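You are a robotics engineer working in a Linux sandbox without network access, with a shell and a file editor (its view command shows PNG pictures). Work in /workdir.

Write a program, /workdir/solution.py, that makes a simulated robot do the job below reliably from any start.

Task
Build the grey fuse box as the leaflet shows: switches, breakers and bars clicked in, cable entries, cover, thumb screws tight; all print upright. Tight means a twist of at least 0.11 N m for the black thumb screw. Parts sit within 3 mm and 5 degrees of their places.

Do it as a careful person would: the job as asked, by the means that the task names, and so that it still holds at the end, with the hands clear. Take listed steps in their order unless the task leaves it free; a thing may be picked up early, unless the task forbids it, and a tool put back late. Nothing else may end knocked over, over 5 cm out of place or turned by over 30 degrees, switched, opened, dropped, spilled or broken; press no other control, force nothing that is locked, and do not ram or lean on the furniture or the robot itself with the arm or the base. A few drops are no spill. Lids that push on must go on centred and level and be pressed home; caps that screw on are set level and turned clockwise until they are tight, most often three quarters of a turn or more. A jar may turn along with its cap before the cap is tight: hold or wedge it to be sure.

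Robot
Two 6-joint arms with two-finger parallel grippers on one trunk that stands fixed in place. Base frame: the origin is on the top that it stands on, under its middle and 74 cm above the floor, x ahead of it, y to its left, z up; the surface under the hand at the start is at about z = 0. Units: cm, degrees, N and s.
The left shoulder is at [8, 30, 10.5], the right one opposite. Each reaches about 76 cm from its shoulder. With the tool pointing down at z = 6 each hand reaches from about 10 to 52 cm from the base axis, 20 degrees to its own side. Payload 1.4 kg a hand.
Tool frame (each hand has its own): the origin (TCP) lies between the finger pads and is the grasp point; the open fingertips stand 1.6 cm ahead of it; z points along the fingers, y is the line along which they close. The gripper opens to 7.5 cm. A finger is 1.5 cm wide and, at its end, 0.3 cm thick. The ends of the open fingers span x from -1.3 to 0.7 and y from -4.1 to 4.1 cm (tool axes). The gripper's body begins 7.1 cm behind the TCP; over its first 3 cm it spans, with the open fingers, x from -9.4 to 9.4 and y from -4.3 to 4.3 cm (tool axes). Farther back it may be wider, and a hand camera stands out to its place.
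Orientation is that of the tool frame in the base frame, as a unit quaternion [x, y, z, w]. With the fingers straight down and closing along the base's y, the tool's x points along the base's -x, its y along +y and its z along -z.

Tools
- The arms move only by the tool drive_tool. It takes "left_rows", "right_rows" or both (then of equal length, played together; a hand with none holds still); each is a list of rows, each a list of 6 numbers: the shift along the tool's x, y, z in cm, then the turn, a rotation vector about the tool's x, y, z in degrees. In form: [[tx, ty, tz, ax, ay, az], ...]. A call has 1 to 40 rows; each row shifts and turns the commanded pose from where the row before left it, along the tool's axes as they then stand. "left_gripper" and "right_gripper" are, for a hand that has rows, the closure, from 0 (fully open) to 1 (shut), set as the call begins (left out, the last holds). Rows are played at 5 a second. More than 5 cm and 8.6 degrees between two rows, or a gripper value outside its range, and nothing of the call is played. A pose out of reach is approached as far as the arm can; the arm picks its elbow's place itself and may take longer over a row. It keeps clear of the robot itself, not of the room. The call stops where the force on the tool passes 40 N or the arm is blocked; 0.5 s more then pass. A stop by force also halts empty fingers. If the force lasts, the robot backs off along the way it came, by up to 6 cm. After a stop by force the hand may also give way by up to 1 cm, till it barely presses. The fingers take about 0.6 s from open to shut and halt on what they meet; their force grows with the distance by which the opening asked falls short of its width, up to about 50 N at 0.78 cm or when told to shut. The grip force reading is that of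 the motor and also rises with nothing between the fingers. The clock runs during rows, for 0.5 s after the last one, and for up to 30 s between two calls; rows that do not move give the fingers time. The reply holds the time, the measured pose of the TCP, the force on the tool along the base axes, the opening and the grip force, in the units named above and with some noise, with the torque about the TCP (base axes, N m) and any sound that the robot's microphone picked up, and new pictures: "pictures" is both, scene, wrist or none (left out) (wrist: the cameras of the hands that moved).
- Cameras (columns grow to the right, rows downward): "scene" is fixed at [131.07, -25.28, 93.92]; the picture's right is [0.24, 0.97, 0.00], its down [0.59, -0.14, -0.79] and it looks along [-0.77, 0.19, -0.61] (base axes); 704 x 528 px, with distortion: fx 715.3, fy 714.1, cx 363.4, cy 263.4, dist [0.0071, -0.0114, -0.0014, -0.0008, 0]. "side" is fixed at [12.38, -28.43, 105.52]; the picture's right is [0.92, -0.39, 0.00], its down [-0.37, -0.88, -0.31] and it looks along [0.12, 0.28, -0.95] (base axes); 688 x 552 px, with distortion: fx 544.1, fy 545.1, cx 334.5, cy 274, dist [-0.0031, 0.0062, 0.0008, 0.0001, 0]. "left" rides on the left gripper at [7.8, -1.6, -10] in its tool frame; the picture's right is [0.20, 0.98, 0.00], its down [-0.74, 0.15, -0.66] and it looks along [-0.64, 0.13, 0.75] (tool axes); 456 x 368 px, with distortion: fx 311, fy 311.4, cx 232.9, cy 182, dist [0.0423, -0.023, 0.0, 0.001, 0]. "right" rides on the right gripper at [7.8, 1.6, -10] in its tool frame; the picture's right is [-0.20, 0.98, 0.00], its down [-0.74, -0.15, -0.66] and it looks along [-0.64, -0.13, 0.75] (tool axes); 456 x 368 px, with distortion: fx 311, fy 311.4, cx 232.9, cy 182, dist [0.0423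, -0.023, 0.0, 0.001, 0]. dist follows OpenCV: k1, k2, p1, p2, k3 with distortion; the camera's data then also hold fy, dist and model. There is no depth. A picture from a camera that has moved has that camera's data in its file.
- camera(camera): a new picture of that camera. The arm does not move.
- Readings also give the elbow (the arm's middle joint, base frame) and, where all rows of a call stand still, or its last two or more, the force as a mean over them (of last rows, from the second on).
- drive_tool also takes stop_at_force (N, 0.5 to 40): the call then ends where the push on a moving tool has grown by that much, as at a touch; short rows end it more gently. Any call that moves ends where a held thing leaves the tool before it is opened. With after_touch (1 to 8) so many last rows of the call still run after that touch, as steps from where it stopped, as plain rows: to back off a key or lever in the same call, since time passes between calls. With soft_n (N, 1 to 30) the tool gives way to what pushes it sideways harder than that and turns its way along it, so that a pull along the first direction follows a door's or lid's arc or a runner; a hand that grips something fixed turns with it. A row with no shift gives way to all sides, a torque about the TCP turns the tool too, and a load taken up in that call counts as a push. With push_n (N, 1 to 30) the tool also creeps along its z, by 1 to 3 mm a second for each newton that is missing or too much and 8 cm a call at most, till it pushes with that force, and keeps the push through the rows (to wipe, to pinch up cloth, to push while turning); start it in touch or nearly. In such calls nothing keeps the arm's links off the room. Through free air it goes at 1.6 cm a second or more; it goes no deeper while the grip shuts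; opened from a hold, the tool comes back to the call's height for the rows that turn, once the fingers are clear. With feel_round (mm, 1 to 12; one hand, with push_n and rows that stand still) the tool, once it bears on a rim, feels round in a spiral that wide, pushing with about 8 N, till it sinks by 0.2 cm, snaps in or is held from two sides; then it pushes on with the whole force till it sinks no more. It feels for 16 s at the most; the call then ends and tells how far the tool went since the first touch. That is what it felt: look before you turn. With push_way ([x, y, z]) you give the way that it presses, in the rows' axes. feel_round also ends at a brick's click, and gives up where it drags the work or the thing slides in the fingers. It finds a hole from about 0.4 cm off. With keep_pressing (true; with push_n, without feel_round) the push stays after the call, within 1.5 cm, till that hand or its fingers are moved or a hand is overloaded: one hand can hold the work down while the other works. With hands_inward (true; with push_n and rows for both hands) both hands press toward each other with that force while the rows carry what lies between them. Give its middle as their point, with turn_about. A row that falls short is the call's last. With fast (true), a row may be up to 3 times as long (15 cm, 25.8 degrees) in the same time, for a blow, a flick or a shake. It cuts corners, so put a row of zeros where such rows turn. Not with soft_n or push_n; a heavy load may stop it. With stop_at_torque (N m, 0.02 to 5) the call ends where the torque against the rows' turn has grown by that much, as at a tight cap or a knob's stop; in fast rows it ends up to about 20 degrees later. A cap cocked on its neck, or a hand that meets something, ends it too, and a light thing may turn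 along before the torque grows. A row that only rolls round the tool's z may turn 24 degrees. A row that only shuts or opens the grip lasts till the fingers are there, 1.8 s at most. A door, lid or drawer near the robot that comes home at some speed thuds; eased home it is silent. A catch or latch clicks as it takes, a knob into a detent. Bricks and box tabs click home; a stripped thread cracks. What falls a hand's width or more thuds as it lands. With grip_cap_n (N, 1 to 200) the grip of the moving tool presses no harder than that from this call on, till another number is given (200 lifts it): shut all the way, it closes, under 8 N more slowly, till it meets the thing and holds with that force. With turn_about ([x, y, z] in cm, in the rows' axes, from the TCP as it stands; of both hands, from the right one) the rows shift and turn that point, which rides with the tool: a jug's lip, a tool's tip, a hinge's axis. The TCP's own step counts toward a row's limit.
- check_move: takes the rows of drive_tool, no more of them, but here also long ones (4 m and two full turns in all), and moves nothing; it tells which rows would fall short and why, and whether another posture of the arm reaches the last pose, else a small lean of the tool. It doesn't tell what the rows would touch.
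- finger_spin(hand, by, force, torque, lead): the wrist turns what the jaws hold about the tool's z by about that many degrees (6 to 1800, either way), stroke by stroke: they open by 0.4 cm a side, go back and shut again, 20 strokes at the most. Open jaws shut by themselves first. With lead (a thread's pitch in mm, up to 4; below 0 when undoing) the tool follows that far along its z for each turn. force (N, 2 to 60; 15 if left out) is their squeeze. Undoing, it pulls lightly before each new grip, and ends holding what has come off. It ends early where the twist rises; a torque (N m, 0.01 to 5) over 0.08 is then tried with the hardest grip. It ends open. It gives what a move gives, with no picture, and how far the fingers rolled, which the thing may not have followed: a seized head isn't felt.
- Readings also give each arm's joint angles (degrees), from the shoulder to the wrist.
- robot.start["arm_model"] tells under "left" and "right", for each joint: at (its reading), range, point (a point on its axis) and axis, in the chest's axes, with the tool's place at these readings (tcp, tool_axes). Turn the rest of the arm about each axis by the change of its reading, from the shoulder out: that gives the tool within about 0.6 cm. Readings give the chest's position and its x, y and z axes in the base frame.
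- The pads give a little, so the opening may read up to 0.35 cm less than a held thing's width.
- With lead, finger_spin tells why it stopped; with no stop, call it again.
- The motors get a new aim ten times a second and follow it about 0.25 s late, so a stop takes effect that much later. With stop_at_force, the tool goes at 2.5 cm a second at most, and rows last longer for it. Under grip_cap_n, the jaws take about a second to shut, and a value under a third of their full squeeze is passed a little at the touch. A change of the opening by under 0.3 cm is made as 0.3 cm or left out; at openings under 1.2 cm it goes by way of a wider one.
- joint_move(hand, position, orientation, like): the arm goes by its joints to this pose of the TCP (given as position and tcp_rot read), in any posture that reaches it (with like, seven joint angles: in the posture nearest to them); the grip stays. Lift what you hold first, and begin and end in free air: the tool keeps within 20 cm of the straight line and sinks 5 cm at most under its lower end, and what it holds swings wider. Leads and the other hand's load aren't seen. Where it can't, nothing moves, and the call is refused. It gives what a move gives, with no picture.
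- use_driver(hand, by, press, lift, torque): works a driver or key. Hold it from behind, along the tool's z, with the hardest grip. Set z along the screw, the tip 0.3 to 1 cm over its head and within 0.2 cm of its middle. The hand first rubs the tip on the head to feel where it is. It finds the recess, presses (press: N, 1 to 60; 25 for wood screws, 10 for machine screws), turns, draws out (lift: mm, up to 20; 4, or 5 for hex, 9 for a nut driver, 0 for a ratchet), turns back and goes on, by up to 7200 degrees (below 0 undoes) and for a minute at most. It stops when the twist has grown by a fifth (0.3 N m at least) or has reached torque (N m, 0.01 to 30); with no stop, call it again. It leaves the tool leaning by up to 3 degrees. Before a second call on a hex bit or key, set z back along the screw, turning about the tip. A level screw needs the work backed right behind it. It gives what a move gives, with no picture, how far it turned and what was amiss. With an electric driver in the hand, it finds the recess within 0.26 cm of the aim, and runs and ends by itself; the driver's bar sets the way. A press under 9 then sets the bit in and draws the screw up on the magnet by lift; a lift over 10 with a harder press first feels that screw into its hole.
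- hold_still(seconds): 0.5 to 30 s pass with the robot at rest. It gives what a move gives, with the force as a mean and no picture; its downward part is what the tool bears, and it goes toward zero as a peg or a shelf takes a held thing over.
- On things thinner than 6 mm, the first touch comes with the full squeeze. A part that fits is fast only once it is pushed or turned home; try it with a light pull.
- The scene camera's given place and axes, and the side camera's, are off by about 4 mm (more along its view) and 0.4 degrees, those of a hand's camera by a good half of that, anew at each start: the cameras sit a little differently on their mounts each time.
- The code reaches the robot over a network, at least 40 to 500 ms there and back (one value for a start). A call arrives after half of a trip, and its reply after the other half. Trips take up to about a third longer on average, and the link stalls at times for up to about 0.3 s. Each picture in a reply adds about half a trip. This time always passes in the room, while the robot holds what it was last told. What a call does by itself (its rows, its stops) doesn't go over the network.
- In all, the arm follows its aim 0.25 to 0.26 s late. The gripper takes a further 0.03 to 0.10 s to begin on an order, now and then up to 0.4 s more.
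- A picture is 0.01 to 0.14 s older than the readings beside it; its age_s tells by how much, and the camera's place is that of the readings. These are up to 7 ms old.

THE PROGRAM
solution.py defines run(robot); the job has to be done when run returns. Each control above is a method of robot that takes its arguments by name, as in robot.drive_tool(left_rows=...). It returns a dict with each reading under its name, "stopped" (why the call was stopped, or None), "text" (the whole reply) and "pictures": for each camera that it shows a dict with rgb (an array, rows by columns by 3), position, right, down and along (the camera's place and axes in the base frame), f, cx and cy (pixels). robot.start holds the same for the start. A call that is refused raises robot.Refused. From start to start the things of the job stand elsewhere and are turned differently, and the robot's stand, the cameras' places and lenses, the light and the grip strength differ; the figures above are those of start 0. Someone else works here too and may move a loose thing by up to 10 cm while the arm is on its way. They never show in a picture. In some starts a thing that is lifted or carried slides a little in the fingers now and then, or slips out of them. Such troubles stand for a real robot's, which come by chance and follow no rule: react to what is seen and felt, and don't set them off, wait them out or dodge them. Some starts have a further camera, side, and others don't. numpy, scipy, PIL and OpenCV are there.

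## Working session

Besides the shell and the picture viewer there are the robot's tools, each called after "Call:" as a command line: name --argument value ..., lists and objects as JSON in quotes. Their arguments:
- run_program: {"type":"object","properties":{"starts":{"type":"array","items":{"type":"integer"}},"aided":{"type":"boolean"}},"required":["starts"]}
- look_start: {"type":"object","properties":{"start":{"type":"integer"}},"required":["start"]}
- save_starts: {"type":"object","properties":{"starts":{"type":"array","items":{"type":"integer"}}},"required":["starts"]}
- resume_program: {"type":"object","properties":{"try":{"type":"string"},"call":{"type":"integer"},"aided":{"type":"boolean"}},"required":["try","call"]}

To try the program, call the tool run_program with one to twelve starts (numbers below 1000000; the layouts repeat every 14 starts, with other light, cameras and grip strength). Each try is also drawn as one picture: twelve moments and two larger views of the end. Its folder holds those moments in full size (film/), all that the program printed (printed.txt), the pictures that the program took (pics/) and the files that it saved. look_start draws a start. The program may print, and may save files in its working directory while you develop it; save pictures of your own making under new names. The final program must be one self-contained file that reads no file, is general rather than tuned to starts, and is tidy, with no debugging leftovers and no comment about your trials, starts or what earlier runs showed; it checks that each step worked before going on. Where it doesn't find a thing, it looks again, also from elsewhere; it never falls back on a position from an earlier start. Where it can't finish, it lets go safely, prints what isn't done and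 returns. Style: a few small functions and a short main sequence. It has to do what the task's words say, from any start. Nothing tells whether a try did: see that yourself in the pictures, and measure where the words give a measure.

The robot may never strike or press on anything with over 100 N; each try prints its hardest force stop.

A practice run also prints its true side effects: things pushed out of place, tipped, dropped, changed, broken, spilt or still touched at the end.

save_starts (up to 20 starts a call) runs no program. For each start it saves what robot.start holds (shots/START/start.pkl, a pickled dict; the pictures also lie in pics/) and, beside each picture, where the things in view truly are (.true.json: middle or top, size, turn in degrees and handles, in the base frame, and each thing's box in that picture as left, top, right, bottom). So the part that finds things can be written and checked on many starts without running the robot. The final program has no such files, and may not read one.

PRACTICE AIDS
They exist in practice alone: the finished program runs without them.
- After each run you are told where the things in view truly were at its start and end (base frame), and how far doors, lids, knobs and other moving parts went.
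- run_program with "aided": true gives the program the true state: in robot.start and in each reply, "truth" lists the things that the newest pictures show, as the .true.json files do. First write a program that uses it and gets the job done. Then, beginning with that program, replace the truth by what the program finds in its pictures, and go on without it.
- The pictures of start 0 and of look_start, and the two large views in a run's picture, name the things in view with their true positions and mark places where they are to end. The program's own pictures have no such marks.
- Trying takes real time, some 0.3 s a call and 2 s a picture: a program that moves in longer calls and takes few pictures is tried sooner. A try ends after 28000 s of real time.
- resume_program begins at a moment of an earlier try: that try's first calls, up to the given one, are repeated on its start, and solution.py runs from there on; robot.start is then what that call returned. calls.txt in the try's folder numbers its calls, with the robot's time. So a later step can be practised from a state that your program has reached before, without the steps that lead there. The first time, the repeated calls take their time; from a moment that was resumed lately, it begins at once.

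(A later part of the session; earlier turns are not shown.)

```bash
cd /workdir; cat src/g_bench.py src/h_plan.py
```

```text
# ---------------------------------------------------------------- what lies on the bench

NUDGES = pose(place=0.5 * np.r_[[0 * Z], np.eye(3), -np.eye(3)])


class Part:
    def __init__(self, kind, colour, place, score=0.0):
        self.kind, self.colour, self.pose, self.score, self.failures = kind, colour, place, score, 0

    @property
    def item(self):
        return self.kind.shapes[self.colour], self.pose

    @property
    def centre(self):
        return carry(self.pose, self.kind.shape.centre)

    def level(self):
        """Stands the part flat on the board."""
        self.pose = pose(turn(Z, angles(self.pose[:3, :3])[2]), (*self.pose[:2, 3], BOARD_TOP))

    def drop(self, relief):
        """Lets the part come down on what lies under it."""
        self.pose = shift(z=-max(relief.gap(carry(self.pose, self.kind.shape.points)), -0.8)) @ self.pose


def identify(views, kind, place, others, spread=(1.5, 1.5, 0.35, 6, 6, 10)):
    """Fits a part from a first guess, and picks the colour and the way round that suit the pictures best."""
    first = np.clip((0.1 * kind.shape.radius + 0.4 * len(views) - 0.2) * views[-1].focal[0] / views[-1].depth(place[:3, 3]), 5, 16).round()
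    places, edges = fit(views, (kind.shape, place), others, spread, (first, 0.5 * first + 2, 4, 3, 2))
    choices = [Part(kind, next(iter(kind.shapes)), places[-1])]
    for flip in kind.flips * (edges > 0.3):
        agreement, colour = max((hue_agreement(views, shape, places @ flip, others), colour) for colour, shape in kind.shapes.items())
        fitted, edges = fit(views, (kind.shapes[colour], places[-1] @ flip), others, spread, (6, 4, 2))
        choices.append(Part(kind, colour, fitted[-1], edges * agreement))
    return max(choices, key=lambda part: part.score)


def patches(evidence, size, least):
    """Pixels amid the patches of about this radius, the densest first."""
    density = cv2.blur(cv2.blur(np.float32(evidence > 0), (int(size) + 1,) * 2), (int(size / 2) + 1,) * 2)
    while density.max() > least:
        pixel = np.array(cv2.minMaxLoc(density)[3])
        cv2.circle(density, pixel, int(1.3 * size), 0, -1)
        yield pixel


def silhouette_matches(view, evidence, pixel, solids, places):
    """How well the solids cover a patch and no more in each of many poses, with the best shift in pixels for each."""
    outlines = [view.pixels(carry(places, corners)) - pixel for corners in solids]
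    zoom = 14 / max(np.abs(spots).max() for spots in outlines)
    window = cv2.warpAffine(evidence, np.c_[3 * zoom * np.eye(2), 76 - 3 * zoom * pixel], (153, 153))
    windows = np.lib.stride_tricks.sliding_window_view(cv2.resize(window, (51, 51), interpolation=cv2.INTER_AREA), (33, 33))
    kernels = []
    for index in range(len(places)):
        mask = painted([49 + 3 * zoom * spots[index] for spots in outlines], (99, 99)).astype(np.float32)
        ring = cv2.dilate(mask, np.ones((11, 11))) - mask
        kernels.append(cv2.resize(6 * mask / mask.sum() - 3 * ring / ring.sum(), (33, 33), interpolation=cv2.INTER_AREA))
    scores = np.reshape(kernels, (len(places), -1)) @ windows.reshape(19 * 19, -1).T
    return scores.max(1), (np.transpose(divmod(scores.argmax(1), 19))[:, ::-1] - 9) / zoom


def guesses(view, kind, hue, known, ground):
    """For each patch of one hue: how well a part of this kind would explain it, and the likeliest poses."""
    solids = next(found for shape in kind.shapes.values() if (found := [c for c, colour in shape.solids if hue_of(colour) == hue]))
    mark = (np.concatenate(solids).min(0) + np.concatenate(solids).max(0)) / 2
    radius = norm(np.concatenate(solids) - mark).max()
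    evidence = np.float32(np.where(view.hue == hue, 1, -1) * (1 - cv2.dilate(view.silhouette(known + [view.hand]), np.ones((5, 5)))))
    attitudes = (turn(Z, np.arange(0, 360, 10 if radius < 9 else 5))[:, None] @ kind.signs[hue]).reshape(-1, 3, 3)
    above = -carry(pose(attitudes), kind.shape.corners - mark)[..., 2].min(1, keepdims=True)

    def placed(pixels):
        spots = view.at_height(pixels, above + BOARD_TOP)
        return pose(attitudes, view.at_height(pixels, above + ground(spots)[:, None])) @ pose(place=-mark)

    least_density, least_match = (0.04, -0.15) if hue > Hue.DARK else (0.12, 0.3)
    for pixel in patches(evidence, radius * view.focal[0] / max(view.eye[2] - 4, 8), least_density):
        spot = view.at_height(pixel, 3)
        if (np.abs(spot[:2] - (31, 2)) < (28, 45)).all() and norm(spot - view.eye) < 42:
            scores, shifts = silhouette_matches(view, evidence, pixel, solids, placed(pixel))
            if scores.max() > least_match:
                pixel = pixel + shifts[scores.argmax()]
                scores, shifts = silhouette_matches(view, evidence, pixel, solids, placed(pixel))
                places, best = placed(pixel + shifts), []
                for index in np.argsort(-scores)[:110 if kind is SCREW else 40]:
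                    if len(best) < 5 and all(norm(angles(attitudes[other].T @ attitudes[index] @ kind.twins[:, :3, :3])).min() > 25 for other in best):
                        best.append(index)
                yield SimpleNamespace(match=scores.max(), view=view, kind=kind, places=places[best], spot=carry(places[best[0]], kind.shape.centre))


def box_guesses(view):
    """Poses of the box that would explain a blue and a green patch as its two sockets."""
    def middles(mask):
        outlines, _ = cv2.findContours(cv2.dilate(np.uint8(mask), np.ones((3, 3))), cv2.RETR_EXTERNAL, cv2.CHAIN_APPROX_SIMPLE)
        frames = [cv2.minAreaRect(np.float32(view.at_height(spots[:, 0], 2)[:, :2])) for spots in outlines]
        return [np.r_[middle, BOARD_TOP] for middle, size, _ in frames if 4 < max(size) < 10]

    for blue, green in itertools.product(middles(view.tone[..., 1] < -0.15), middles((view.tone[..., 2] > 0.22) & (view.tone[..., 1] < 0.4))):
        if abs(norm(green - blue) - (SOCKETS[GREEN] - SOCKETS[BLUE])) < 2:
            yaw = np.degrees(np.arctan2(*(green - blue)[1::-1]))
            yield pose(turn(Z, yaw), (blue + green) / 2) @ shift(-np.mean(list(SOCKETS.values())), -6.7)


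def solve_offsets(arms, sightings):
    """Sets the joint offsets that make the sightings of the box agree best; gives the box's pose."""
    seen = {arm: [(view.reading, inv(view.tool) @ place) for view, place in sightings if view.arm is arm] for arm in arms}
    if not all(seen.values()):
        raise Trouble("the fuse box is not in sight")

    def misses(x):
        out = []
        for arm, errors in zip(arms, x[3:].reshape(-1, 9)):
            arm.adjust(errors)
            readings, places = map(np.array, zip(*seen[arm]))
            error = twist(inv(box(x)) @ forward(arm.shoulder, readings + arm.offsets) @ places)
            out += [(error / np.repeat((0.12, 0.25), 3)).ravel(), errors / np.repeat((0.6, 3, 0.25), 3)]
        return np.concatenate(out)

    def box(x):
        return pose(turn(Z, x[2]), (x[0], x[1], BOARD_TOP))

    best = max(sightings, key=lambda pair: pair[0].shows((BOX.shape, pair[1])))[1]
    x = least_squares(misses, np.r_[best[:2, 3], angles(best[:3, :3])[2], np.zeros(18)], loss="soft_l1").x
    misses(x)
    return box(x)


def calibrate(arms, views):
    """Finds the box and calibrates the arms on all the views that show it."""
    def sightings(starts, spread):
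        fits = [(view, identify([view], BOX, place, [], spread)) for view, place in starts if view.shows((BOX.shape, place)) > 0.3]
        return [(view, part.pose) for view, part in fits if part.score > 0.42]

    starts = [(view, place) for view in views for place in box_guesses(view)]
    for spread in ((3, 3, 3, 6, 6, 6), (1, 1, 1, 2, 2, 2)):
        box = solve_offsets(arms, sightings(starts, spread))
        for view in views:
            view.aim()
        starts = [(view, box) for view in views]
    return box


def far_wall(views, box):
    """Heights for what stands behind the board, such as the leaflet: it is wherever no bare wood was seen."""
    spots = np.dstack([np.moveaxis(np.indices(Relief.SIZE), 0, -1) * Relief.CELL + Relief.CORNER, np.zeros(Relief.SIZE)])
    free = (carry(inv(box), spots)[..., 1] < 14) | (np.abs(spots[..., 1]) > 38)
    for view in views:
        wood = cv2.erode(np.uint8((view.hue == Hue.WOOD) & (view.fingers == 0)), np.ones((7, 7)))
        free |= cv2.remap(wood, np.float32(view.pixels(spots)), None, cv2.INTER_NEAREST) > 0
    wall = cv2.morphologyEx(np.uint8(~free), cv2.MORPH_OPEN, cv2.getStructuringElement(cv2.MORPH_ELLIPSE, (45, 45)))
    return np.minimum(4 * Relief.CELL * cv2.distanceTransform(wall, cv2.DIST_L2, 3), 27)


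class Bench:
    """The box with what is mounted in it, and the loose parts as they were last seen."""

    def __init__(self, box, views):
        self.box, self.parts, self.mounted = Part(BOX, GREY, box), [], []
        self.ground = Relief([(BOARD, box)])
        self.surroundings = np.maximum(self.ground.height, far_wall(views, box))

    def relief(self, without=None):
        return Relief(self.items(without), self.surroundings)

    def items(self, without=None):
        return [(STAND, pose())] + [part.item for part in [self.box] + self.parts if part is not without]

    def missing(self, kind):
        return kind.count - sum(part.kind is kind for part in self.parts + self.mounted)

    def join(self, part, seat):
        """Makes a part one with the box."""
        self.parts.remove(part)
        self.mounted.append(part)
        solids = self.box.kind.shape.solids + [(carry(seat, corners), colour) for corners, colour in part.item[0].solids]
        self.box.kind = Kind(BOX.name, 1, {GREY: solids}, spacing=0.5)

    def has_room(self, kind, place):
        """Whether a part of this kind is missing, and would not lie inside another here."""
        core = carry(place, (kind.shape.points[::5] + kind.shape.centre) / 2)
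        return self.missing(kind) > 0 and all((shape.distance(carry(inv(at), core)) < 0).mean() < 0.1 for shape, at in self.items())

    def hover(self, part, relief):
        """How far a part would float above whatever can bear it; negative if it would sink into the ground."""
        points = carry(part.pose, part.kind.shape.points)
        inner = points + (part.centre - points) * (0.15, 0.15, 0)
        sunk, borne = ((inner[:, 2] - below.under(inner)).min() for below in (self.ground, relief))
        return sunk if sunk < 0 else max(0, min(self.ground.gap(points), borne))

    def judge(self, views, kind, places, without=None, **options):
        """Parts fitted from some guesses, the likeliest first; one that would hover in the air is less likely."""
        others, relief = self.items(without), self.relief(without)
        found = [identify(views, kind, place, others, **options) for place in places]
        for part in found:
            part.score *= np.exp(-max(0, abs(self.hover(part, relief) + 0.4) - 0.7) ** 2 / 0.7)
        return sorted(found, key=lambda part: -part.score)

    def confirm(self, views, view, kind, places):
        """The best of some guesses at a part, judged in the view they come from and in the best other one."""
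        tries = self.judge([view], kind, places)
        best, good = tries[0], [part.pose for part in tries if part.score > max(0.3, 0.7 * tries[0].score)]
        best.score *= 0.75 * min(1, view.shows(best.item) + 0.2)
        witness = max((other for other in views if other is not view), default=None, key=lambda other: other.shows(best.item) - norm(other.eye - best.centre) / 60)
        if witness and witness.shows(best.item) + view.shows(best.item) > 1.2:
            best = max([best] + self.judge([witness, view], kind, good), key=lambda part: part.score)
        return best

    def review(self, views, part):
        """The likeliest account of a part in close views: where it was, a little beside that, or lying in another way."""
        kind, spread = part.kind, (1, 1, 0.4, 6, 6, 10)
        best, = self.judge(views, kind, [part.pose], part, spread=spread)
        if best.score < 0.75:
            starts = list(NUDGES @ part.pose)
            for view, hue in itertools.product(views, kind.signs):
                for lead in guesses(view, kind, hue, self.items(part), self.relief(part).under):
                    starts += list(lead.places) * int(norm(lead.spot - part.centre) < 2 + kind.shape.radius / 2)
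            best = self.judge(views, kind, starts, part, spread=spread)[0]
        return best

    def gone(self, views):
        """The loose parts that should show plainly in the views, and do not."""
        def absent(view, part):
            good, total = view.hue_votes(part.item, self.items(part))
            return good.sum() < 0.25 * total.sum() - 25

        clear = {part: [view for view in views if view.shows(part.item) > 0.9 and norm(view.eye - part.centre) < 36] for part in self.parts}
        return [part for part in self.parts if clear[part] and all(absent(view, part) for view in clear[part])]

    def search(self, views):
        """Adds the missing parts that the views show: clear cases at once, doubtful ones at the end."""
        doubtful, ground = [], self.relief() if self.mounted else self.ground
        for hue, *kinds in SIGNS:
            leads = [lead for kind in kinds if self.missing(kind) for view in views for lead in guesses(view, kind, hue, self.items(), ground.under)]
            leads.sort(key=lambda lead: 0.2 * (abs(lead.spot[1] - self.box.pose[1, 3]) > 38) + (lead.spot[2] > 12) - lead.match)
            for _ in range(20):
                leads = [lead for lead in leads if self.has_room(lead.kind, lead.places[0])]
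                here = [lead for lead in leads if norm((lead.spot - leads[0].spot)[:2]) < 2.2]
                leads = [lead for lead in leads if norm((lead.spot - leads[0].spot)[:2]) >= 2.2]
                found = [part for kind in kinds for part in self.follow_up(views, [lead for lead in here if lead.kind is kind])]
                self.admit(found, 0.55)
                doubtful += found
        self.admit(doubtful, 0.3)

    def follow_up(self, views, leads):
        for least, lead in zip((-1, 0.15, 1), leads):
            part = self.confirm(views, lead.view, lead.kind, lead.places)
            DEBUG.append((lead.view, part, lead.match))
            yield part
            if not least < part.score < 0.55:
                break

    def admit(self, parts, least):
        for part in sorted(parts, key=lambda part: -part.score):
            if part.score > least and part not in self.parts and self.has_room(part.kind, part.pose):
                self.parts.append(part)

DEBUG = []
SIGNS = ((Hue.PALE, COVER), (Hue.RED, SWITCH), (Hue.YELLOW, BREAKER), (Hue.BLUE, BREAKER), (Hue.DARK, SWITCH), (Hue.PALE, SWITCH, BREAKER),
         (Hue.GREEN, BAR), (Hue.BLUE, BAR), (Hue.DARK, ENTRY, SCREW))

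# ---------------------------------------------------------------- planning grips

PAD = np.array([(x, 0, z) for z in np.arange(1.5, -0.6, -0.2) for x in np.arange(0.5, -1.3, -0.2) if x > z - 2.2])
BACK_OFF = 4.5


@functools.cache
def grips(kind):
    """The ways to pinch a part: tool poses in its frame, their widths, and how poor a hold each is."""
    found = []
    for axis, face in kind.faces:
        middle, size, flat = face.mean(0), np.ptp(face, axis=0), np.arange(3) != axis
        fingers = np.concatenate([skin(corners, 0.3) for corners, _ in hand_shape(size[axis] + 0.3).solids[1:]])
        fingers = fingers[fingers[:, 2] > -3]
        for spin, roll in itertools.product(range(0, 360, 10), (0, 180)):
            square = pose(np.roll(np.eye(3), axis - 1, 0) @ turn(Y, spin) @ turn(Z, roll), middle)
            for aside, back in itertools.product((-0.3, 0.1, 0.5), (0.2, 0.7, 1.2, 1.45)):
                frame = square @ shift(aside, 0, -back)
                pad = (carry(frame, PAD) - middle)[:, flat]
                pad = pad[(np.abs(pad) < size[flat] / 2).all(1)]
                if len(pad) >= 12 and kind.shape.distance(carry(frame, fingers)).min() > 0.1:
                    found.append((frame, size[axis], 25 / len(pad) + 0.5 * norm(pad.mean(0))))
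    return tuple(map(np.array, zip(*found)))


def resting(kind, attitudes, spots):
    """Poses in which a part stands on the ground with its middle over the spots."""
    corners = carry(pose(attitudes), kind.shape.corners - kind.shape.centre)
    return pose(attitudes, spots - corners[..., 2].min(-1)[..., None] * Z) @ pose(place=-kind.shape.centre)


def parks(bench, relief, kind):
    """Poses in which a part can be put down on level, free ground."""
    x, y = np.indices(Relief.SIZE) * Relief.CELL + Relief.CORNER[:, None, None]
    free = (relief.height < bench.ground.height + 0.1) & (x > 11) & (x < 52) & (np.abs(y - bench.box.pose[1, 3]) < 37)
    space = Relief.CELL * sum(cv2.distanceTransform(np.uint8(free & (np.abs(relief.height - level) < 0.1)), cv2.DIST_L2, 5) for level in (0, BOARD_TOP))
    attitudes = (turn(Z, np.arange(0, 360, 30 if len(kind.twins) != 2 else 20))[:, None] @ kind.rests).reshape(-1, 3, 3)
    attitudes = attitudes[:len(attitudes) // 2] if len(kind.twins) == 2 else attitudes
    places, unused = [], np.minimum(space, kind.shape.radius + 2) - norm(np.dstack([x, y]) - np.random.uniform((20, -30), (45, 40))) / 50
    while unused.max() > 2:
        cell = np.unravel_index(unused.argmax(), Relief.SIZE)
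        unused[norm(np.dstack([x - x[cell], y - y[cell]])) < 7] = 0
        poses = resting(kind, attitudes, np.array([x[cell], y[cell], relief.height[cell]]))
        cells = Relief.cells(carry(poses, kind.shape.points[::3]))
        places += list(poses[space[cells[..., 0], cells[..., 1]].min(1) > 1])
    return places


def holds(arm, relief, tools, widths, lift, seating):
    """Which of some tool poses an arm could take, how awkward each is, and a first idea of the play it has.

    One camera measures distance badly, so at a seat it has to look down steeply."""
    steep = -tools[:, 2, :3] @ arm.mount[:3, 2]
    chosen = np.flatnonzero((tools[:, 2, 2] < -0.4) & (np.abs(tools[:, 2, 1]) < 0.45) & (steep > 0.45 * seating - 0.1 * (not seating)))
    tools = tools[chosen]
    q = joints(arm.shoulder, np.array([tools, tools @ shift(z=-1.5), pose(place=lift) @ tools]))
    spare = slack(q - arm.offsets).min(0) * ~folds_up(arm, q[0]) - 2
    chosen, tools, spare = chosen[spare > 0], tools[spare > 0], spare[spare > 0]
    play = np.zeros(len(chosen))
    for width in np.unique(widths[chosen]):
        play[widths[chosen] == width] = relief.room(carry(tools[widths[chosen] == width], hand_cloud(arm.side, round(width + 0.5, 1), 9)))
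    cost = 6 / (spare + 2) + 3 * (1 + tools[:, 2, 2]) + 3 * np.abs(tools[:, 2, 1]) + 1.5 * (1 - steep[chosen])
    return chosen[play > 0], cost[play > 0], np.minimum(play[play > 0], 0.4)


def finger_room(arm, relief, item, tool, width):
    """The play that the hand has on its way to a grip and in it, and the opening that gives the most."""
    q = np.array([posture(arm, tool @ shift(z=-back)) for back in (0, 2, BACK_OFF)])

    def play(opening):
        clouds = arm_cloud(arm, q, opening)
        return min(relief.room(clouds).min(), 2 * item[0].distance(carry(inv(item[1]), clouds[0])).min(), (opening - width) / 2)

    best, opening = max((play(opening), opening) for opening in np.minimum(width + np.array([0.5, 1.2, 2.2]), OPENING).round(1))
    best = min(best, relief.room(arm_cloud(arm, q[0], round(width - 0.2, 1))))
    return best if best > 0 and arm.may_take([q[2], q[0], posture(arm, tool @ shift(z=0.7))]) else 0, opening


def plan(bench, arms, part, seats, failed, holder=None):
    """The cheapest chain of grips that takes a part to a seat, by way of places to put it down.

    Places and grips are the nodes of a graph, whose links are checked closely only once they lie on the best path.
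    The first grip may be askew: the part then rights itself between the closing fingers.
    Tool poses like those that have failed are shunned."""
    kind, relief = part.kind, bench.relief(part)
    frames, widths, poorness = grips(kind)
    starts = [(place, skew) for place in part.pose @ kind.twins for skew in range(-30, 31, 10) if not holder]
    if holder:
        frames, widths, poorness = np.r_[frames, [inv(part.pose) @ holder.tool]], np.r_[widths, holder.width + 0.2], np.r_[poorness, 1]
    places, links = [(seat, 0) for seat in seats] + starts + [(park, 0) for park in parks(bench, relief, kind)], []

    def tools(at, grip=slice(None)):
        return places[at][0] @ frames[grip] @ (pose(turn(X, places[at][1]), Z) @ shift(z=-1))

    for (at, (place, skew)), (side, arm) in itertools.product(enumerate(places), enumerate(arms)):
        chosen, cost, play = holds(arm, relief, tools(at), widths, place[:3, :3] @ kind.way_in if at < len(seats) else Z, at < len(seats))
        for tool in failed:
            unlike = twist(inv(tool) @ tools(at, chosen)) / np.repeat((2, 25), 3) if len(chosen) else np.zeros((0, 6))
            cost += 4 * np.exp(-norm(unlike) ** 2)
        links.append([at + 0 * chosen, len(places) + side * len(frames) + chosen, cost + poorness[chosen] + (skew / 8) ** 2, play])
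    at, node, cost, play = map(np.concatenate, zip(*links))
    sources = [len(places) + (arms.index(holder) + 1) * len(frames) - 1] if holder else len(seats) + np.arange(len(starts))
    checked = {}
    while True:
        weights = 1 + (cost + 0.3 / (play + 1e-9)) * np.where(at < len(seats), 2, 1)
        graph = coo_matrix((weights, (at, node)), (len(places) + len(arms) * len(frames),) * 2)
        total, onward, _ = csgraph.dijkstra(graph, False, range(len(seats)), True, limit=1e3, min_only=True)
        path = [min(sources, key=total.__getitem__)]
        if total[path[0]] == np.inf:
            raise Trouble(f"no way to take the {kind.name} to its place")
        while path[-1] >= len(seats):
            path.append(onward[path[-1]])
        chain = [np.flatnonzero((at == min(ends)) & (node == max(ends)))[0] for ends in zip(path, path[1:])]
        if checked.keys() >= set(chain):
            DEBUG.append((len(places), len(at), len(checked), total[path[0]]))
            DEBUG.append([checked[link] for link in chain])
            return checked[chain[0]]
        for link in set(chain) - checked.keys():
            side, grip = divmod(node[link] - len(places), len(frames))
            hold = checked[link] = SimpleNamespace(arm=arms[side], place=places[at[link]][0], tool=tools(at[link], grip), grip=frames[grip],
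                                                   width=widths[grip], seat=at[link] < len(seats), skew=places[at[link]][1])
            play[link], hold.opening = finger_room(hold.arm, relief, (kind.shape, hold.place), hold.tool, hold.width)
            hold.play = play[link]
```

```bash
cd /workdir; cat src/i_job.py src/j_main.py; cat dev/exp5.py dev/rig.py
```

```text
# ---------------------------------------------------------------- looking about

UNKNOWN = Shape([(block(8, 58, -46, 48, 0, 9.3), GREY), (prism(1, -34, 20, [(50, 0), (64, 27), (80, 27), (80, 0)]), GREY)], 5)
SURVEY = {"left": [(30, 36), (46, 36), (48, 20), (30, 20), (36, 3), (47, 4), (26, 2), (14, 14), (12, 0)],
          "right": [(16, -35), (30, -30), (44, -26), (52, -10), (34, 0), (24, -8), (20, -22), (12, -10)]}


class Scout:
    """Both arms and what they know of the bench."""

    def __init__(self, robot):
        self.arms = [Arm(robot, side) for side in SHOULDER]
        relief, views = Relief([(UNKNOWN, pose()), (STAND, pose())]), []
        for arm in self.arms:
            arm.play(forward(arm.shoulder, sweep(arm, arm.q, raised(arm, arm.q, 6))))
            arm.travel(HOME[arm.side], relief)
        for arm in self.arms:
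            views += [self.look_at(arm, np.r_[spot, 2], 31, relief) for spot in SURVEY[arm.side]]
            for count in range(3):
                views.append(self.look_at(arm, np.array([36, 1, 2]), 28, relief, views[len(views) - count:]))
        self.bench = Bench(calibrate(self.arms, views), views)
        self.bench.search(views)

    def move(self, arm, goal, relief, **options):
        """Takes one arm to a posture, once the other is out of the way."""
        for other in self.arms:
            if other is not arm and np.abs(other.q - HOME[other.side]).max() > 12:
                other.travel(HOME[other.side], relief)
        arm.travel(goal, relief, **options)

    def look_at(self, arm, target, distance, relief, earlier=()):
        goal = next(viewpoints(arm, target, distance, relief, earlier), None)
        if goal is None:
            raise Trouble("no clear place to look from")
        self.move(arm, goal, relief, opening=OPENING)
        return arm.look()

    def look_round(self, target, distance, count, earlier=()):
        arm, views, relief = self.arms[int(target[1] < -2)], [], self.bench.relief()
        for _ in range(count):
            views.append(self.look_at(arm, target, distance, relief, [*earlier, *views]))
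        return views

    def examine(self, part):
        """Looks closely at a part from two sides, and tells whether it is there. What has gone is looked for nearby."""
        views = self.look_round(part.centre, 16 + part.kind.shape.radius, 2)
        found = self.bench.review(views, part)
        there = found.score > 0.3
        if there:
            part.pose, part.colour, part.score = found.pose, found.colour, found.score
            part.pose = shift(z=-self.bench.hover(part, self.bench.relief(part))) @ part.pose
        gone = [other for other in self.bench.gone(views) if other is not part] + [part] * (not there)
        for other in gone:
            views += self.look_round(other.centre, 32, 3)
            self.bench.parts.remove(other)
        if gone or any(self.bench.missing(kind) for kind in LOOSE):
            self.bench.search(views)
        return there

    def find(self, kind, colour):
        """A loose part of this kind and colour, freshly seen."""
        for _ in range(5):
            loose = [part for part in self.bench.parts if part.kind is kind]
            for part in sorted(loose, key=lambda part: 2 * (part.colour != colour) + 0.5 * part.failures - part.score):
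                if part in self.bench.parts and (part.colour == colour or not self.bench.missing(kind)) and self.examine(part) and part.colour == colour:
                    return part
            if self.bench.missing(kind):
                self.bench.search([self.look_at(arm, np.r_[spot + np.random.uniform(-3, 3, 2), 2], 31, self.bench.relief())
                                   for arm in self.arms for spot in SURVEY[arm.side]])
        raise Trouble(f"no {kind.name} is to be found")

    def follow(self, view, part, spread=(0.5, 0.5, 0.3, 2, 2, 4), starts=None, axes=np.eye(3)):
        """Brings a part's pose up to date with a view; gives the share of its edges that show where they should."""
        best = None, -1
        for start in [part.pose] + view.likeliest(part.item, self.bench.items(part), 1.5) if starts is None else starts:
            (place,), score = fit([view], (part.item[0], start), self.bench.items(part), spread, (12, 7, 4, 3, 2), axes)
            best = (place, score) if score > best[1] + 0.04 else best
            if best[1] > 0.62:
                break
        part.pose, part.score = best
        return part.score

    def follow_box(self, view):
        old = self.bench.box.pose
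        if self.follow(view, self.bench.box, (0.3, 0.3, 0.3, 0.5, 0.5, 0.7)) < 0.3:
            self.bench.box.pose = old
            raise Trouble("the fuse box is not where it was")

    def find_box(self):
        """Looks at the box from above; if it has moved, looks again and tries places far from the old one."""
        box, views = self.bench.box, []
        box.level()
        for reach, swing in ((2, 2), (11, 20), (11, 40)):
            views += self.look_round(box.centre, 32, 1, views)
            old = box.pose
            if self.follow(views[-1], box, (1, 1, 0.3, 1, 1, 3), [old] + views[-1].likeliest(box.item, [], reach, swing)) > 0.4:
                return box.level()
            box.pose = old
        raise Trouble("the fuse box is not to be found")


# ---------------------------------------------------------------- handling parts

SLIDES = np.array([pose(turn(Y, swing), (x, 0, z + 1)) @ shift(z=-1) for x, z, swing in (
    (0, 0, 0), (0, 0.5, 0), (0.5, 0, 0), (-0.5, 0, 0), (0, 0, 12), (0, 0, -12), (0.5, 0.5, 0), (-0.5, 0.5, 0), (0, 1, 0), (0, -0.5, 0))])


class Fitter(Scout):
    """Takes parts to their seats. held is the pose of a part in the frame of the tool that holds it, gap its width there."""
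    held = None

    def pick(self, part, hold):
        arm, relative = hold.arm, inv(part.pose) @ hold.tool
        self.move(arm, posture(arm, hold.tool @ shift(z=-BACK_OFF)), self.bench.relief(), opening=hold.opening)
        for back in (2.2, 0):
            view = arm.look()
            if self.follow(view, part) < 0.15 or part in self.bench.gone([view]):
                raise Trouble(f"the {part.kind.name} has moved")
            arm.steer(part.pose @ relative @ shift(z=-back), min(0.2, 0.5 * hold.play + 0.05))
        offset = twist(inv(part.pose @ relative) @ arm.tool)
        if norm(offset[:3]) > 0.5:
            raise Trouble(f"the fingers met something beside the {part.kind.name}")
        offset *= (1, 0, 1, 0, 1, 0)
        self.held, self.gap = inv(hold.grip @ pose(turn(offset[3:]), offset[:3])), hold.width
        arm.grip(0)
        self.check_width(arm, part)
        arm.play(forward(arm.shoulder, np.array([raised(arm, arm.q, height) for height in (0.7, 1.5, 3)])))
        self.check_hold(arm, part)

    def check_width(self, arm, part):
        if not -0.55 < arm.width - self.gap < 0.25:
            raise Trouble(f"the {part.kind.name} is not rightly in the fingers")

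    def check_hold(self, arm, part):
        """Looks how the part lies between the fingers, where it may have slid."""
        self.check_width(arm, part)
        view, tool, part.pose = arm.look(), arm.tool, arm.tool @ self.held
        self.follow(view, part, (0.4, 0.06, 0.4, 1, 6, 1), tool @ SLIDES @ self.held, tool[:3, :3])
        self.held = inv(tool) @ part.pose
        return view

    def bring(self, arm, part, place):
        load = carry(self.held, part.kind.shape.points)
        self.move(arm, posture(arm, place @ inv(self.held)), self.bench.relief(part), load=load)

    def let_go(self, arm, opening):
        self.held = None
        arm.grip(opening)
        arm.play(forward(arm.shoulder, np.array([posture(arm, arm.tool @ shift(z=-back)) for back in (1, 2, 3, BACK_OFF)])))

    def park(self, part, hold):
        arm = hold.arm
        self.bring(arm, part, shift(z=2) @ hold.place)
        self.check_hold(arm, part)
        arm.steer(shift(z=-0.8) @ hold.place @ inv(self.held), give=0.8)
        part.pose = arm.tool @ self.held
        part.drop(self.bench.relief(part))
        self.let_go(arm, hold.opening)

    def recover(self, part, hold):
        """After a mishap: puts back what the hand still holds, and gets the hand clear."""
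        arm = hold.arm
        try:
            if self.held is not None:
                self.check_width(arm, part)
                arm.steer(shift(z=1) @ arm.tool)
                return self.park(part, hold)
        except Trouble:
            part.pose = arm.tool @ self.held
            part.drop(self.bench.relief(part))
        self.let_go(arm, arm.width + 1 if self.held is not None and arm.width > 0.2 else arm.width)

    def line_up(self, arm, part, seat):
        """Sees the held part and the box in one picture, and steers the part to a pose in the box's frame."""
        self.follow_box(self.check_hold(arm, part))
        return arm.steer(self.bench.box.pose @ seat @ inv(self.held), 0.1)

    def off_seat(self, place, seat):
        return twist(inv(self.bench.box.pose @ seat) @ place)

    def slip_in(self, arm, seat, side):
        """Gets a cable entry into its narrow cut-out: one corner first, sideways till it touches, then level."""
        corner = shift(1.74 * side)
        steps = [(-0.3, 3.3, 10), (-0.3, 2.3, 10), (-0.05, 2.3, 10), (0.2, 2.3, 10), (0.2, 2.1, 5), (0.15, 1.8, 1), (0.1, 1.4, 0)]
        path = [self.bench.box.pose @ seat @ shift(x * side, 0, z) @ corner @ pose(turn(Y, tilt * side)) @ inv(corner) @ inv(self.held)
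                for x, z, tilt in steps]
        arm.steer(path[0], 0.1)
        arm.steer(path[1], 0.1, 0.6)
        arm.play(path[2:])

    def press_home(self, arm, part, seat):
        """Presses a part that is nearly in its seat; tells whether it clicked or, if it has no catch, went all the way."""
        for force in part.kind.forces:
            if not arm.snapped:
                arm.push((arm.tool @ self.held)[:3, 3], force)
        print("   pressed", arm.snapped, self.off_seat(arm.tool @ self.held, seat))
        return arm.snapped or len(part.kind.forces) < 2 and self.off_seat(arm.tool @ self.held, seat)[2] < 0.4

    def insert(self, part, hold, seat):
        arm, way_in = hold.arm, np.array(part.kind.way_in)
        seat = min(seat @ part.kind.twins, key=lambda twin: np.abs(self.bench.box.pose @ twin - hold.place).max())
        self.bring(arm, part, hold.place @ pose(place=way_in + 2 * Z))
        self.line_up(arm, part, seat @ pose(place=way_in))
        arm.snapped = False
        for attempt, miss in enumerate(MISSES):
            aim = pose(place=miss) @ seat
            self.line_up(arm, part, aim @ shift(z=way_in[2] - 0.4))
            if part.kind is ENTRY:
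                self.slip_in(arm, seat, (-1) ** attempt)
            self.line_up(arm, part, aim)
            print("   lowered", self.off_seat(arm.tool @ self.held, seat))
            if self.off_seat(arm.tool @ self.held, seat)[2] < 0.6 and self.press_home(arm, part, seat):
                part.pose = self.bench.box.pose @ seat
                return self.let_go(arm, hold.opening)
            arm.steer(shift(z=0.6) @ arm.tool)
        arm.steer(self.bench.box.pose @ seat @ pose(place=way_in) @ inv(self.held))
        raise Trouble(f"the {part.kind.name} does not go in")

    def sits(self, part, seat):
        """Whether a part, as last seen, is in a seat."""
        off = min(self.off_seat(part.pose, seat @ part.kind.twins), key=lambda off: norm(off[3:]))
        print("   sits?", off)
        return norm(off[:3]) < 0.7 and norm(off[3:5]) < 7 and (abs(off[5]) < 7 or part.kind is SCREW)

    def mount(self, kind, colour, seat):
        """Takes one part to its seat, putting it down and gripping it anew as often as need be."""
        failed = []
        while len(failed) < 25:
            part, first, hold = self.find(kind, colour), None, None
            if kind is SCREW and self.sits(part, seat):
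                return part
            try:
                first = hold = plan(self.bench, self.arms, part, self.bench.box.pose @ seat @ kind.twins, failed)
                self.pick(part, hold)
                hold = plan(self.bench, self.arms, part, self.bench.box.pose @ seat @ kind.twins, failed, hold.arm)
                if not hold.seat:
                    self.park(part, hold)
                    failed.append(hold.tool)
                    continue
                self.insert(part, hold, seat)
                view = hold.arm.look()
                self.follow_box(view)
                self.follow(view, part)
                if self.sits(part, seat) or hold.arm.snapped:
                    self.bench.box.level()
                    return part
            except Trouble as trouble:
                print("Trouble:", trouble)
                if first:
                    self.recover(part, first)
            part.failures += 1
            failed.append(hold.tool if hold else pose())
            if hold and hold.seat:
                self.find_box()
        raise Trouble(f"the {kind.name} could not be mounted")


MISSES = [(0, 0, 0), (0, 0, 0), (-0.1, 0.1, 0), (0.1, -0.1, 0), (-0.1, -0.1, 0), (0.1, 0.1, 0)]
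LOOSE = (SWITCH, BREAKER, BAR, ENTRY, COVER, SCREW)
MODULES = ((SWITCH, RED, -6.3), (SWITCH, BLACK, -2.7), *((BREAKER, BLUE if slot < 3 else YELLOW, 1.8 * slot) for slot in range(5)))
STEPS = ([(kind, colour, shift(x, 0, 0.7)) for kind, colour, x in MODULES] + [(BAR, colour, shift(x, 6.7, 0.4)) for colour, x in SOCKETS.items()]
         + [(ENTRY, BLACK, shift(x, -9.35, 0.8)) for x in (-4, 4)] + [(COVER, WHITE, shift(z=3.6))] + [(SCREW, BLACK, shift(*post, 5.35)) for post in POSTS])


# ---------------------------------------------------------------- thumb screws and the whole job

STROKE_STEP, HEAD_OPENING, THREAD = 8.0, 3.8, 0.55
SNUG, TIGHT = 0.12, 0.2


def stroke(arm, relief, spot):
    """The longest clockwise turn that an arm can make about a spot with its hand upright, as rotations about that spot."""
    tools = pose(turn(Z, np.arange(0, -720, -STROKE_STEP)) @ turn(X, 180), spot)
    q = np.array([posture(arm, tool) for tool in tools])
    lean = norm(twist(inv(tools) @ forward(arm.shoulder, q))[:, 3:])
    fine = (lean < 3.1) & (slack(q - arm.offsets) > 1) & (relief.room(arm_cloud(arm, q, HEAD_OPENING)) > 0.1) & ~folds_up(arm, q)
    runs = [tools[first:first + np.argmin(np.r_[fine[first:first + 26], False]), :3, :3] for first in range(len(tools) // 2)]
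    return max(runs, key=len)


class Builder(Fitter):
    def tighten(self, part, seat):
        """Turns a screw that stands in its post down, stroke by stroke with a light grip, and then tight with a firm one."""
        def path(height=0):
            spot = carry(self.bench.box.pose @ seat, (2.95 + height) * Z)
            return forward(arm.shoulder, np.array([posture(arm, tool) for tool in pose(turns, spot)]))

        relief = self.bench.relief(part)
        turns, arm = max(((stroke(arm, relief, carry(self.bench.box.pose @ seat, 2.95 * Z)), arm) for arm in self.arms), key=lambda pair: len(pair[0]))
        print("   strokes of", len(turns), arm.side)
        self.move(arm, joints(arm.shoulder, path(4)[0]), self.bench.relief(), opening=HEAD_OPENING)
        turned = 0
        for count in range(60):
            if count % 2 == 0:
                self.follow_box(arm.look())
            if count == 0:
                arm.steer(path(2)[0])
            way = path()
            arm.steer(way[0])
            arm.grip(0, grip_cap_n=10)
            if not 2.0 < arm.width < 2.7:
                raise Trouble("the screw's head is not between the fingers")
            stopped = arm.play(way[1:], stop_at_torque=SNUG)["stopped"]
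            done = np.abs(way[:, :3, :3] - arm.tool[:3, :3]).max((1, 2)).argmin()
            turned += done * STROKE_STEP
            print("   stroke", count, turned, arm.reply[arm.side + "_torque"], stopped)
            if stopped and self.stall(arm, way, done):
                break
            arm.grip(HEAD_OPENING)
            arm.play(way[done::-1])
        arm.grip(HEAD_OPENING, grip_cap_n=200)
        self.let_go(arm, HEAD_OPENING)

    def build(self, kind, colour, seat):
        part = self.mount(kind, colour, seat)
        if kind is SCREW:
            self.tighten(part, seat)
            seat = seat @ shift(z=-THREAD)
        self.bench.join(part, seat)

    def rest(self):
        for arm in self.arms:
            arm.travel(HOME[arm.side], self.bench.relief())
from rig import *
def stall(F,arm,way,done):
    def tq(): return np.array(arm.reply[arm.side+'_torque'])
    def back():
        arm.grip(3.8); d=np.abs(way[:,:3,:3]-arm.tool[:3,:3]).max((1,2)).argmin(); arm.play(way[d::-1]); arm.steer(way[0])
    def box():
        v=arm.look(); F.follow(v,F.bench.box,(0.3,0.3,0.3,0.5,0.5,0.7))
    back(); box(); arm.grip(0,grip_cap_n=200); a0=arm.tool; mode=G.s%2
    print('   STALL start',tq())
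    if mode or G.second:
        for T in (0.1,0.15,0.2,0.25,0.3,0.4,0.5,0.7):
            a0=arm.tool; r=arm.play(between(way[0],way[1],sweep=3).tolist() and np.concatenate([between(a,b,sweep=4.1) for a,b in zip(way[:9],way[1:10])]),stop_at_torque=T)
            print('   STALL stop',T,'went %.1f'%angles(a0[:3,:3].T@arm.tool[:3,:3])[2],'tq',tq(),'F',arm.force,r['stopped'],sounds(r)); box(); back(); arm.grip(0)
            if 'crack' in r['text']: break
    else:
        for j in range(40):
            r=arm.play([arm.tool@pose(turn(Z,4))],rest=3)
            print('   STALL went %.1f'%angles(a0[:3,:3].T@arm.tool[:3,:3])[2],'tq',tq(),'F',arm.force,sounds(r))
            if j%5==4: box()
            if j%15==14: back(); arm.grip(0); a0=arm.tool
    G.second=True
    return True
def run(robot):
    robot=begin(robot); Builder.stall=stall; G.s=int(os.getcwd().split('start')[-1]); G.second=False
    F=G.F=Builder(robot)
    for step in STEPS:
        try: F.build(*step); print('DONE',step[0].name,'%.0fs'%G.last['time_s'])
        except Exception: traceback.print_exc(limit=-3,file=sys.stdout); break
    F.rest()
"""dev harness: logging robot proxy, checkpoints, snapshots"""
from data import *
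import core,sys,os,re,traceback
K={k.name:k for k in NAME.values()}
G=NS(n=0,last=None,F=None,truth=[],verbose=2,quiet=0,pic=0)
def sounds(r):
    t=' '.join(l for l in r['text'].split('\n') if not re.match(r'time_s|left_|right_|chest|(left|right) joints allow|stops so far',l))
    return re.sub(r' \((left|right) hand\): the force on the tool changed by as much as was asked.*?(?=heard|$)',' (touch) ',t)[:420]
_search=Bench.search
def search(self,views):
    n=len(self.parts); _search(self,views); print(' search of %d views:'%len(views),'; '.join('%s %.2f %s t%.0f'%(pname(p),p.score,p.centre.round(1),np.degrees(np.arccos(p.pose[2,2].clip(-1,1)))) for p in self.parts[n:]),'| missing',[k.name for k in LOOSE if self.missing(k)])
class Proxy:
    def __init__(s,robot): s.r=robot; s.start=robot.start; s.Refused=robot.Refused
    def __getattr__(s,name):
        f=getattr(s.r,name)
        def call(**k):
            r=f(**k); G.n+=1
            if r.get('truth'): G.truth=r['truth']
            if name=='check_move' and 'every row' not in r['text']: print('   check',r['text'][:110])
            if name=='finger_spin': print('   spin',k,r['text'].replace('\n',' ; ')[:1500])
            if name not in('camera','check_move'):
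                G.last=r; G.lastn=G.n
                side='right' if 'right_rows' in k or k.get('hand')=='right' else 'left'
                snd=sounds(r)
                if G.verbose>1 or snd or r['stopped']:
                    o={a:b for a,b in k.items() if not a.endswith('_rows')}; rows=np.array(k.get(side+'_rows',np.zeros((0,6))))
                    print('   #%d %.0fs %s%d'%(G.n,r['time_s'],side[0],len(rows)),rows.sum(0)[:3],o or '','at',np.array(r[side+'_position']),'F',np.array(r[side+'_ft_force']),'w',r[side+'_gripper_width'],snd)
            return r
        return call
def state(F):
    B=F.bench
    return dict(arms=[{k:v for k,v in a.__dict__.items() if k not in('robot','reply')} for a in F.arms],box=B.box.pose,parts=[(p.kind.name,p.colour,p.pose,p.score) for p in B.parts],mounted=[(p.kind.name,p.colour,p.seat) for p in B.mounted],
      rest={k:v for k,v in F.__dict__.items() if k not in('arms','bench')},ground=getattr(B,'origin',B.box.pose),dir=G.dir)
def checkpoint(F,tag=''):
    if not os.path.exists('around.npz'): np.savez_compressed('around.npz',s=F.bench.surroundings.astype(np.float32),g=F.bench.ground.height)
    pickle.dump(state(F),open('ck%04d.pkl'%G.lastn,'wb')); print('== ck',G.lastn,tag)
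def fill(B,D):
    B.box=Part(BOX,GREY,D['box']); B.parts=[]; B.mounted=[]
    for k,c,seat in D.get('mounted',[]): B.parts.append(p:=Part(K[k],c,D['box']@seat)); B.join(p,seat)
    for k,c,T,sc,*_ in D['parts']: B.parts.append(Part(K[k],c,T,sc))
    return B
def bench_of(v): return fill(Bench.__new__(Bench),v.D.state)
_join=Bench.join
def join(self,part,seat): part.seat=seat; _join(self,part,seat)
Bench.join=join
def restore(robot,d,n):
    D=pickle.load(open(f'{d}/ck{n:04d}.pkl','rb')); F=Fitter.__new__(Fitter); F.__dict__.update(D['rest']); F.arms=[]
    for a in D['arms']:
        A=Arm.__new__(Arm); A.snapped=False; A.__dict__.update(a); A.robot=robot; F.arms.append(A)
        if robot: A.take(robot.start)
    B=F.bench=Bench.__new__(Bench); Z_=np.load(d+'/around.npz'); B.surroundings=Z_['s']; B.ground=Relief([],Z_['g']); B.box=Part(BOX,GREY,D['box']); B.parts=[]
    fill(B,D)
    G.n=G.lastn=n; G.F=F
    return F
def look(self):
    r=self.robot.camera(camera=self.side); pic=dict(r['pictures'][self.side]); v=View(pic,self); v.n=G.n; self.snapped|='snap' in r['text']
    if 'heard' in r['text']: print('   camera heard',sounds(r))
    pic['rgb']=cv2.imencode('.jpg',pic['rgb'][...,::-1],[cv2.IMWRITE_JPEG_QUALITY,97,cv2.IMWRITE_JPEG_SAMPLING_FACTOR,cv2.IMWRITE_JPEG_SAMPLING_FACTOR_444])[1]
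    pickle.dump(dict(side=self.side,reading=self.reading,width=self.width,mount=self.mount,offsets=self.offsets,shoulder=self.shoulder,pic=pic,truth=r.get('truth'),
        state=state(G.F) if G.F else None),open('v%04d.pkl'%G.n,'wb'))
    return v
def loadview(d,n):
    D=NS(**pickle.load(open(f'{d}/v{n:04d}.pkl','rb'))); a=Stub(); a.__dict__.update({k:getattr(D,k) for k in('side','reading','width','mount','offsets','shoulder')})
    D.pic['rgb']=cv2.imdecode(D.pic['rgb'],1)[...,::-1]; v=View(D.pic,a); v.n=n; v.D=D; return v
def desc(ch,kind): return ' | '.join('%s w%.1f (%.0f,%.0f t%.0f) T%.0f%s p%.1f'%(m.arm.side[0],m.width,*carry(m.place,kind.shape.centre)[:2],np.degrees(np.arccos(m.place[2,2].clip(-1,1))),np.degrees(np.arccos(-m.tool[2,2].clip(-1,1))),' SK%d'%m.skew if m.skew else '',m.play) for m in ch)
def pname(p): return CN.get(p.colour,'')+' '+p.kind.name
def truth_of(p):
    T=[t for t in G.truth if kind_of(t) is K[p.kind.name]]
    if not T: return ''
    t=min(T,key=lambda t:norm(p.centre-t['centre'])); return 'TRUE %s %s y%d t%d'%(t['name'][:9],t['centre'],t['yaw'],t['tilt'])
_follow=Scout.follow
def follow(self,view,part,*a,**k):
    old=part.pose; c=part.centre; sc=_follow(self,view,part,*a,**k)
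    if not G.quiet: note(view,part,old,sc)
    return sc
def note(view,part,old,sc):
    print('  v%d fit %s %.2f at'%(view.n,pname(part),sc),part.centre,'moved',part.centre-carry(old,part.kind.shape.centre),angles(part.pose[:3,:3]@old[:3,:3].T).round(1),truth_of(part))
    pickle.dump((part.kind.name,part.colour,old,part.pose,sc),open('fits%04d.pkl'%view.n,'ab'))
_check=Fitter.check_hold
def check_hold(self,arm,part):
    old=arm.tool@self.held; G.quiet=1
    try: v=_check(self,arm,part)
    finally: G.quiet=0
    note(v,part,old,part.score); return v
_plan=core.plan
def plan(B,arms,part,*a):
    h=_plan(B,arms,part,*a); print(' plan',pname(part),'c%.0f'%DEBUG[-2][-1],desc(DEBUG[-1],part.kind)); return h
_examine=Scout.examine
def examine(self,part):
    if G.last: checkpoint(self,pname(part))
    c=part.centre; r=_examine(self,part); print(' examined v%d'%G.n,pname(part),'%.2f'%part.score,part.centre,'moved',part.centre-c,'t%.0f'%np.degrees(np.arccos(part.pose[2,2].clip(-1,1))),truth_of(part)); return r
def begin(robot):
    Bench.search=search; core.plan=plan; Fitter.check_hold=check_hold; Scout.examine=examine
    sys.stdout=open('log.txt','w',buffering=1); G.dir=os.getcwd()
    Arm.look=look; Scout.follow=follow
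    return Proxy(robot)
```

```bash
cd /workdir; cat dev/sm.py dev/lg.sh dev/build.sh dev/py
```

```text
import sys,glob,re,collections
for d in sorted(glob.glob('/workdir/runs/'+sys.argv[1]+'*')):
    L=open(d+'/log.txt').read().split('\n'); s=int(d.split('start')[-1]); done=[l for l in L if l.startswith('DONE')]
    tr=[(i+1,l[9:]) for i,l in enumerate(L) if l.startswith('Trouble: ')]; C=collections.OrderedDict()
    for i,t in tr: C.setdefault(t,[]).append(i)
    ex=[i for i,l in enumerate(L) if l.startswith('Traceback')]
    print(s,'L%d'%(s%14),'done',len(done),done[-1].split()[-1] if done else '','picks',sum('plan ' in l for l in L)//2,'|','; '.join('%s %s'%(t[:44],v[:4]) for t,v in C.items()))
    for i in ex:
        j=next(j for j in range(i+1,len(L)) if not L[j].startswith(' ')); print('    EXC line',j+1,L[j][:110])
#!/bin/bash
# lg.sh run_start pattern [from] [n]
grep -nE "$2" /workdir/runs/${1/_/_start}/log.txt | sed -E 's/(chest|left_|right_)[a-z_ ]+:[^;]*; //g; s/black //g; s/thumb //g; s/cable //g; s/ +/ /g; s/\[ /[/g; s/core\.//' | cut -c1-${W:-150} | tail -n +${3:-1} | head -${4:-40}
#!/bin/bash
cd /workdir/src; cat [a-z]_*.py > /workdir/dev/core.py
#!/bin/bash
export OMP_NUM_THREADS=1 OPENBLAS_NUM_THREADS=1 PYTHONPATH=/workdir/dev:$PYTHONPATH
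exec python "$@"
```

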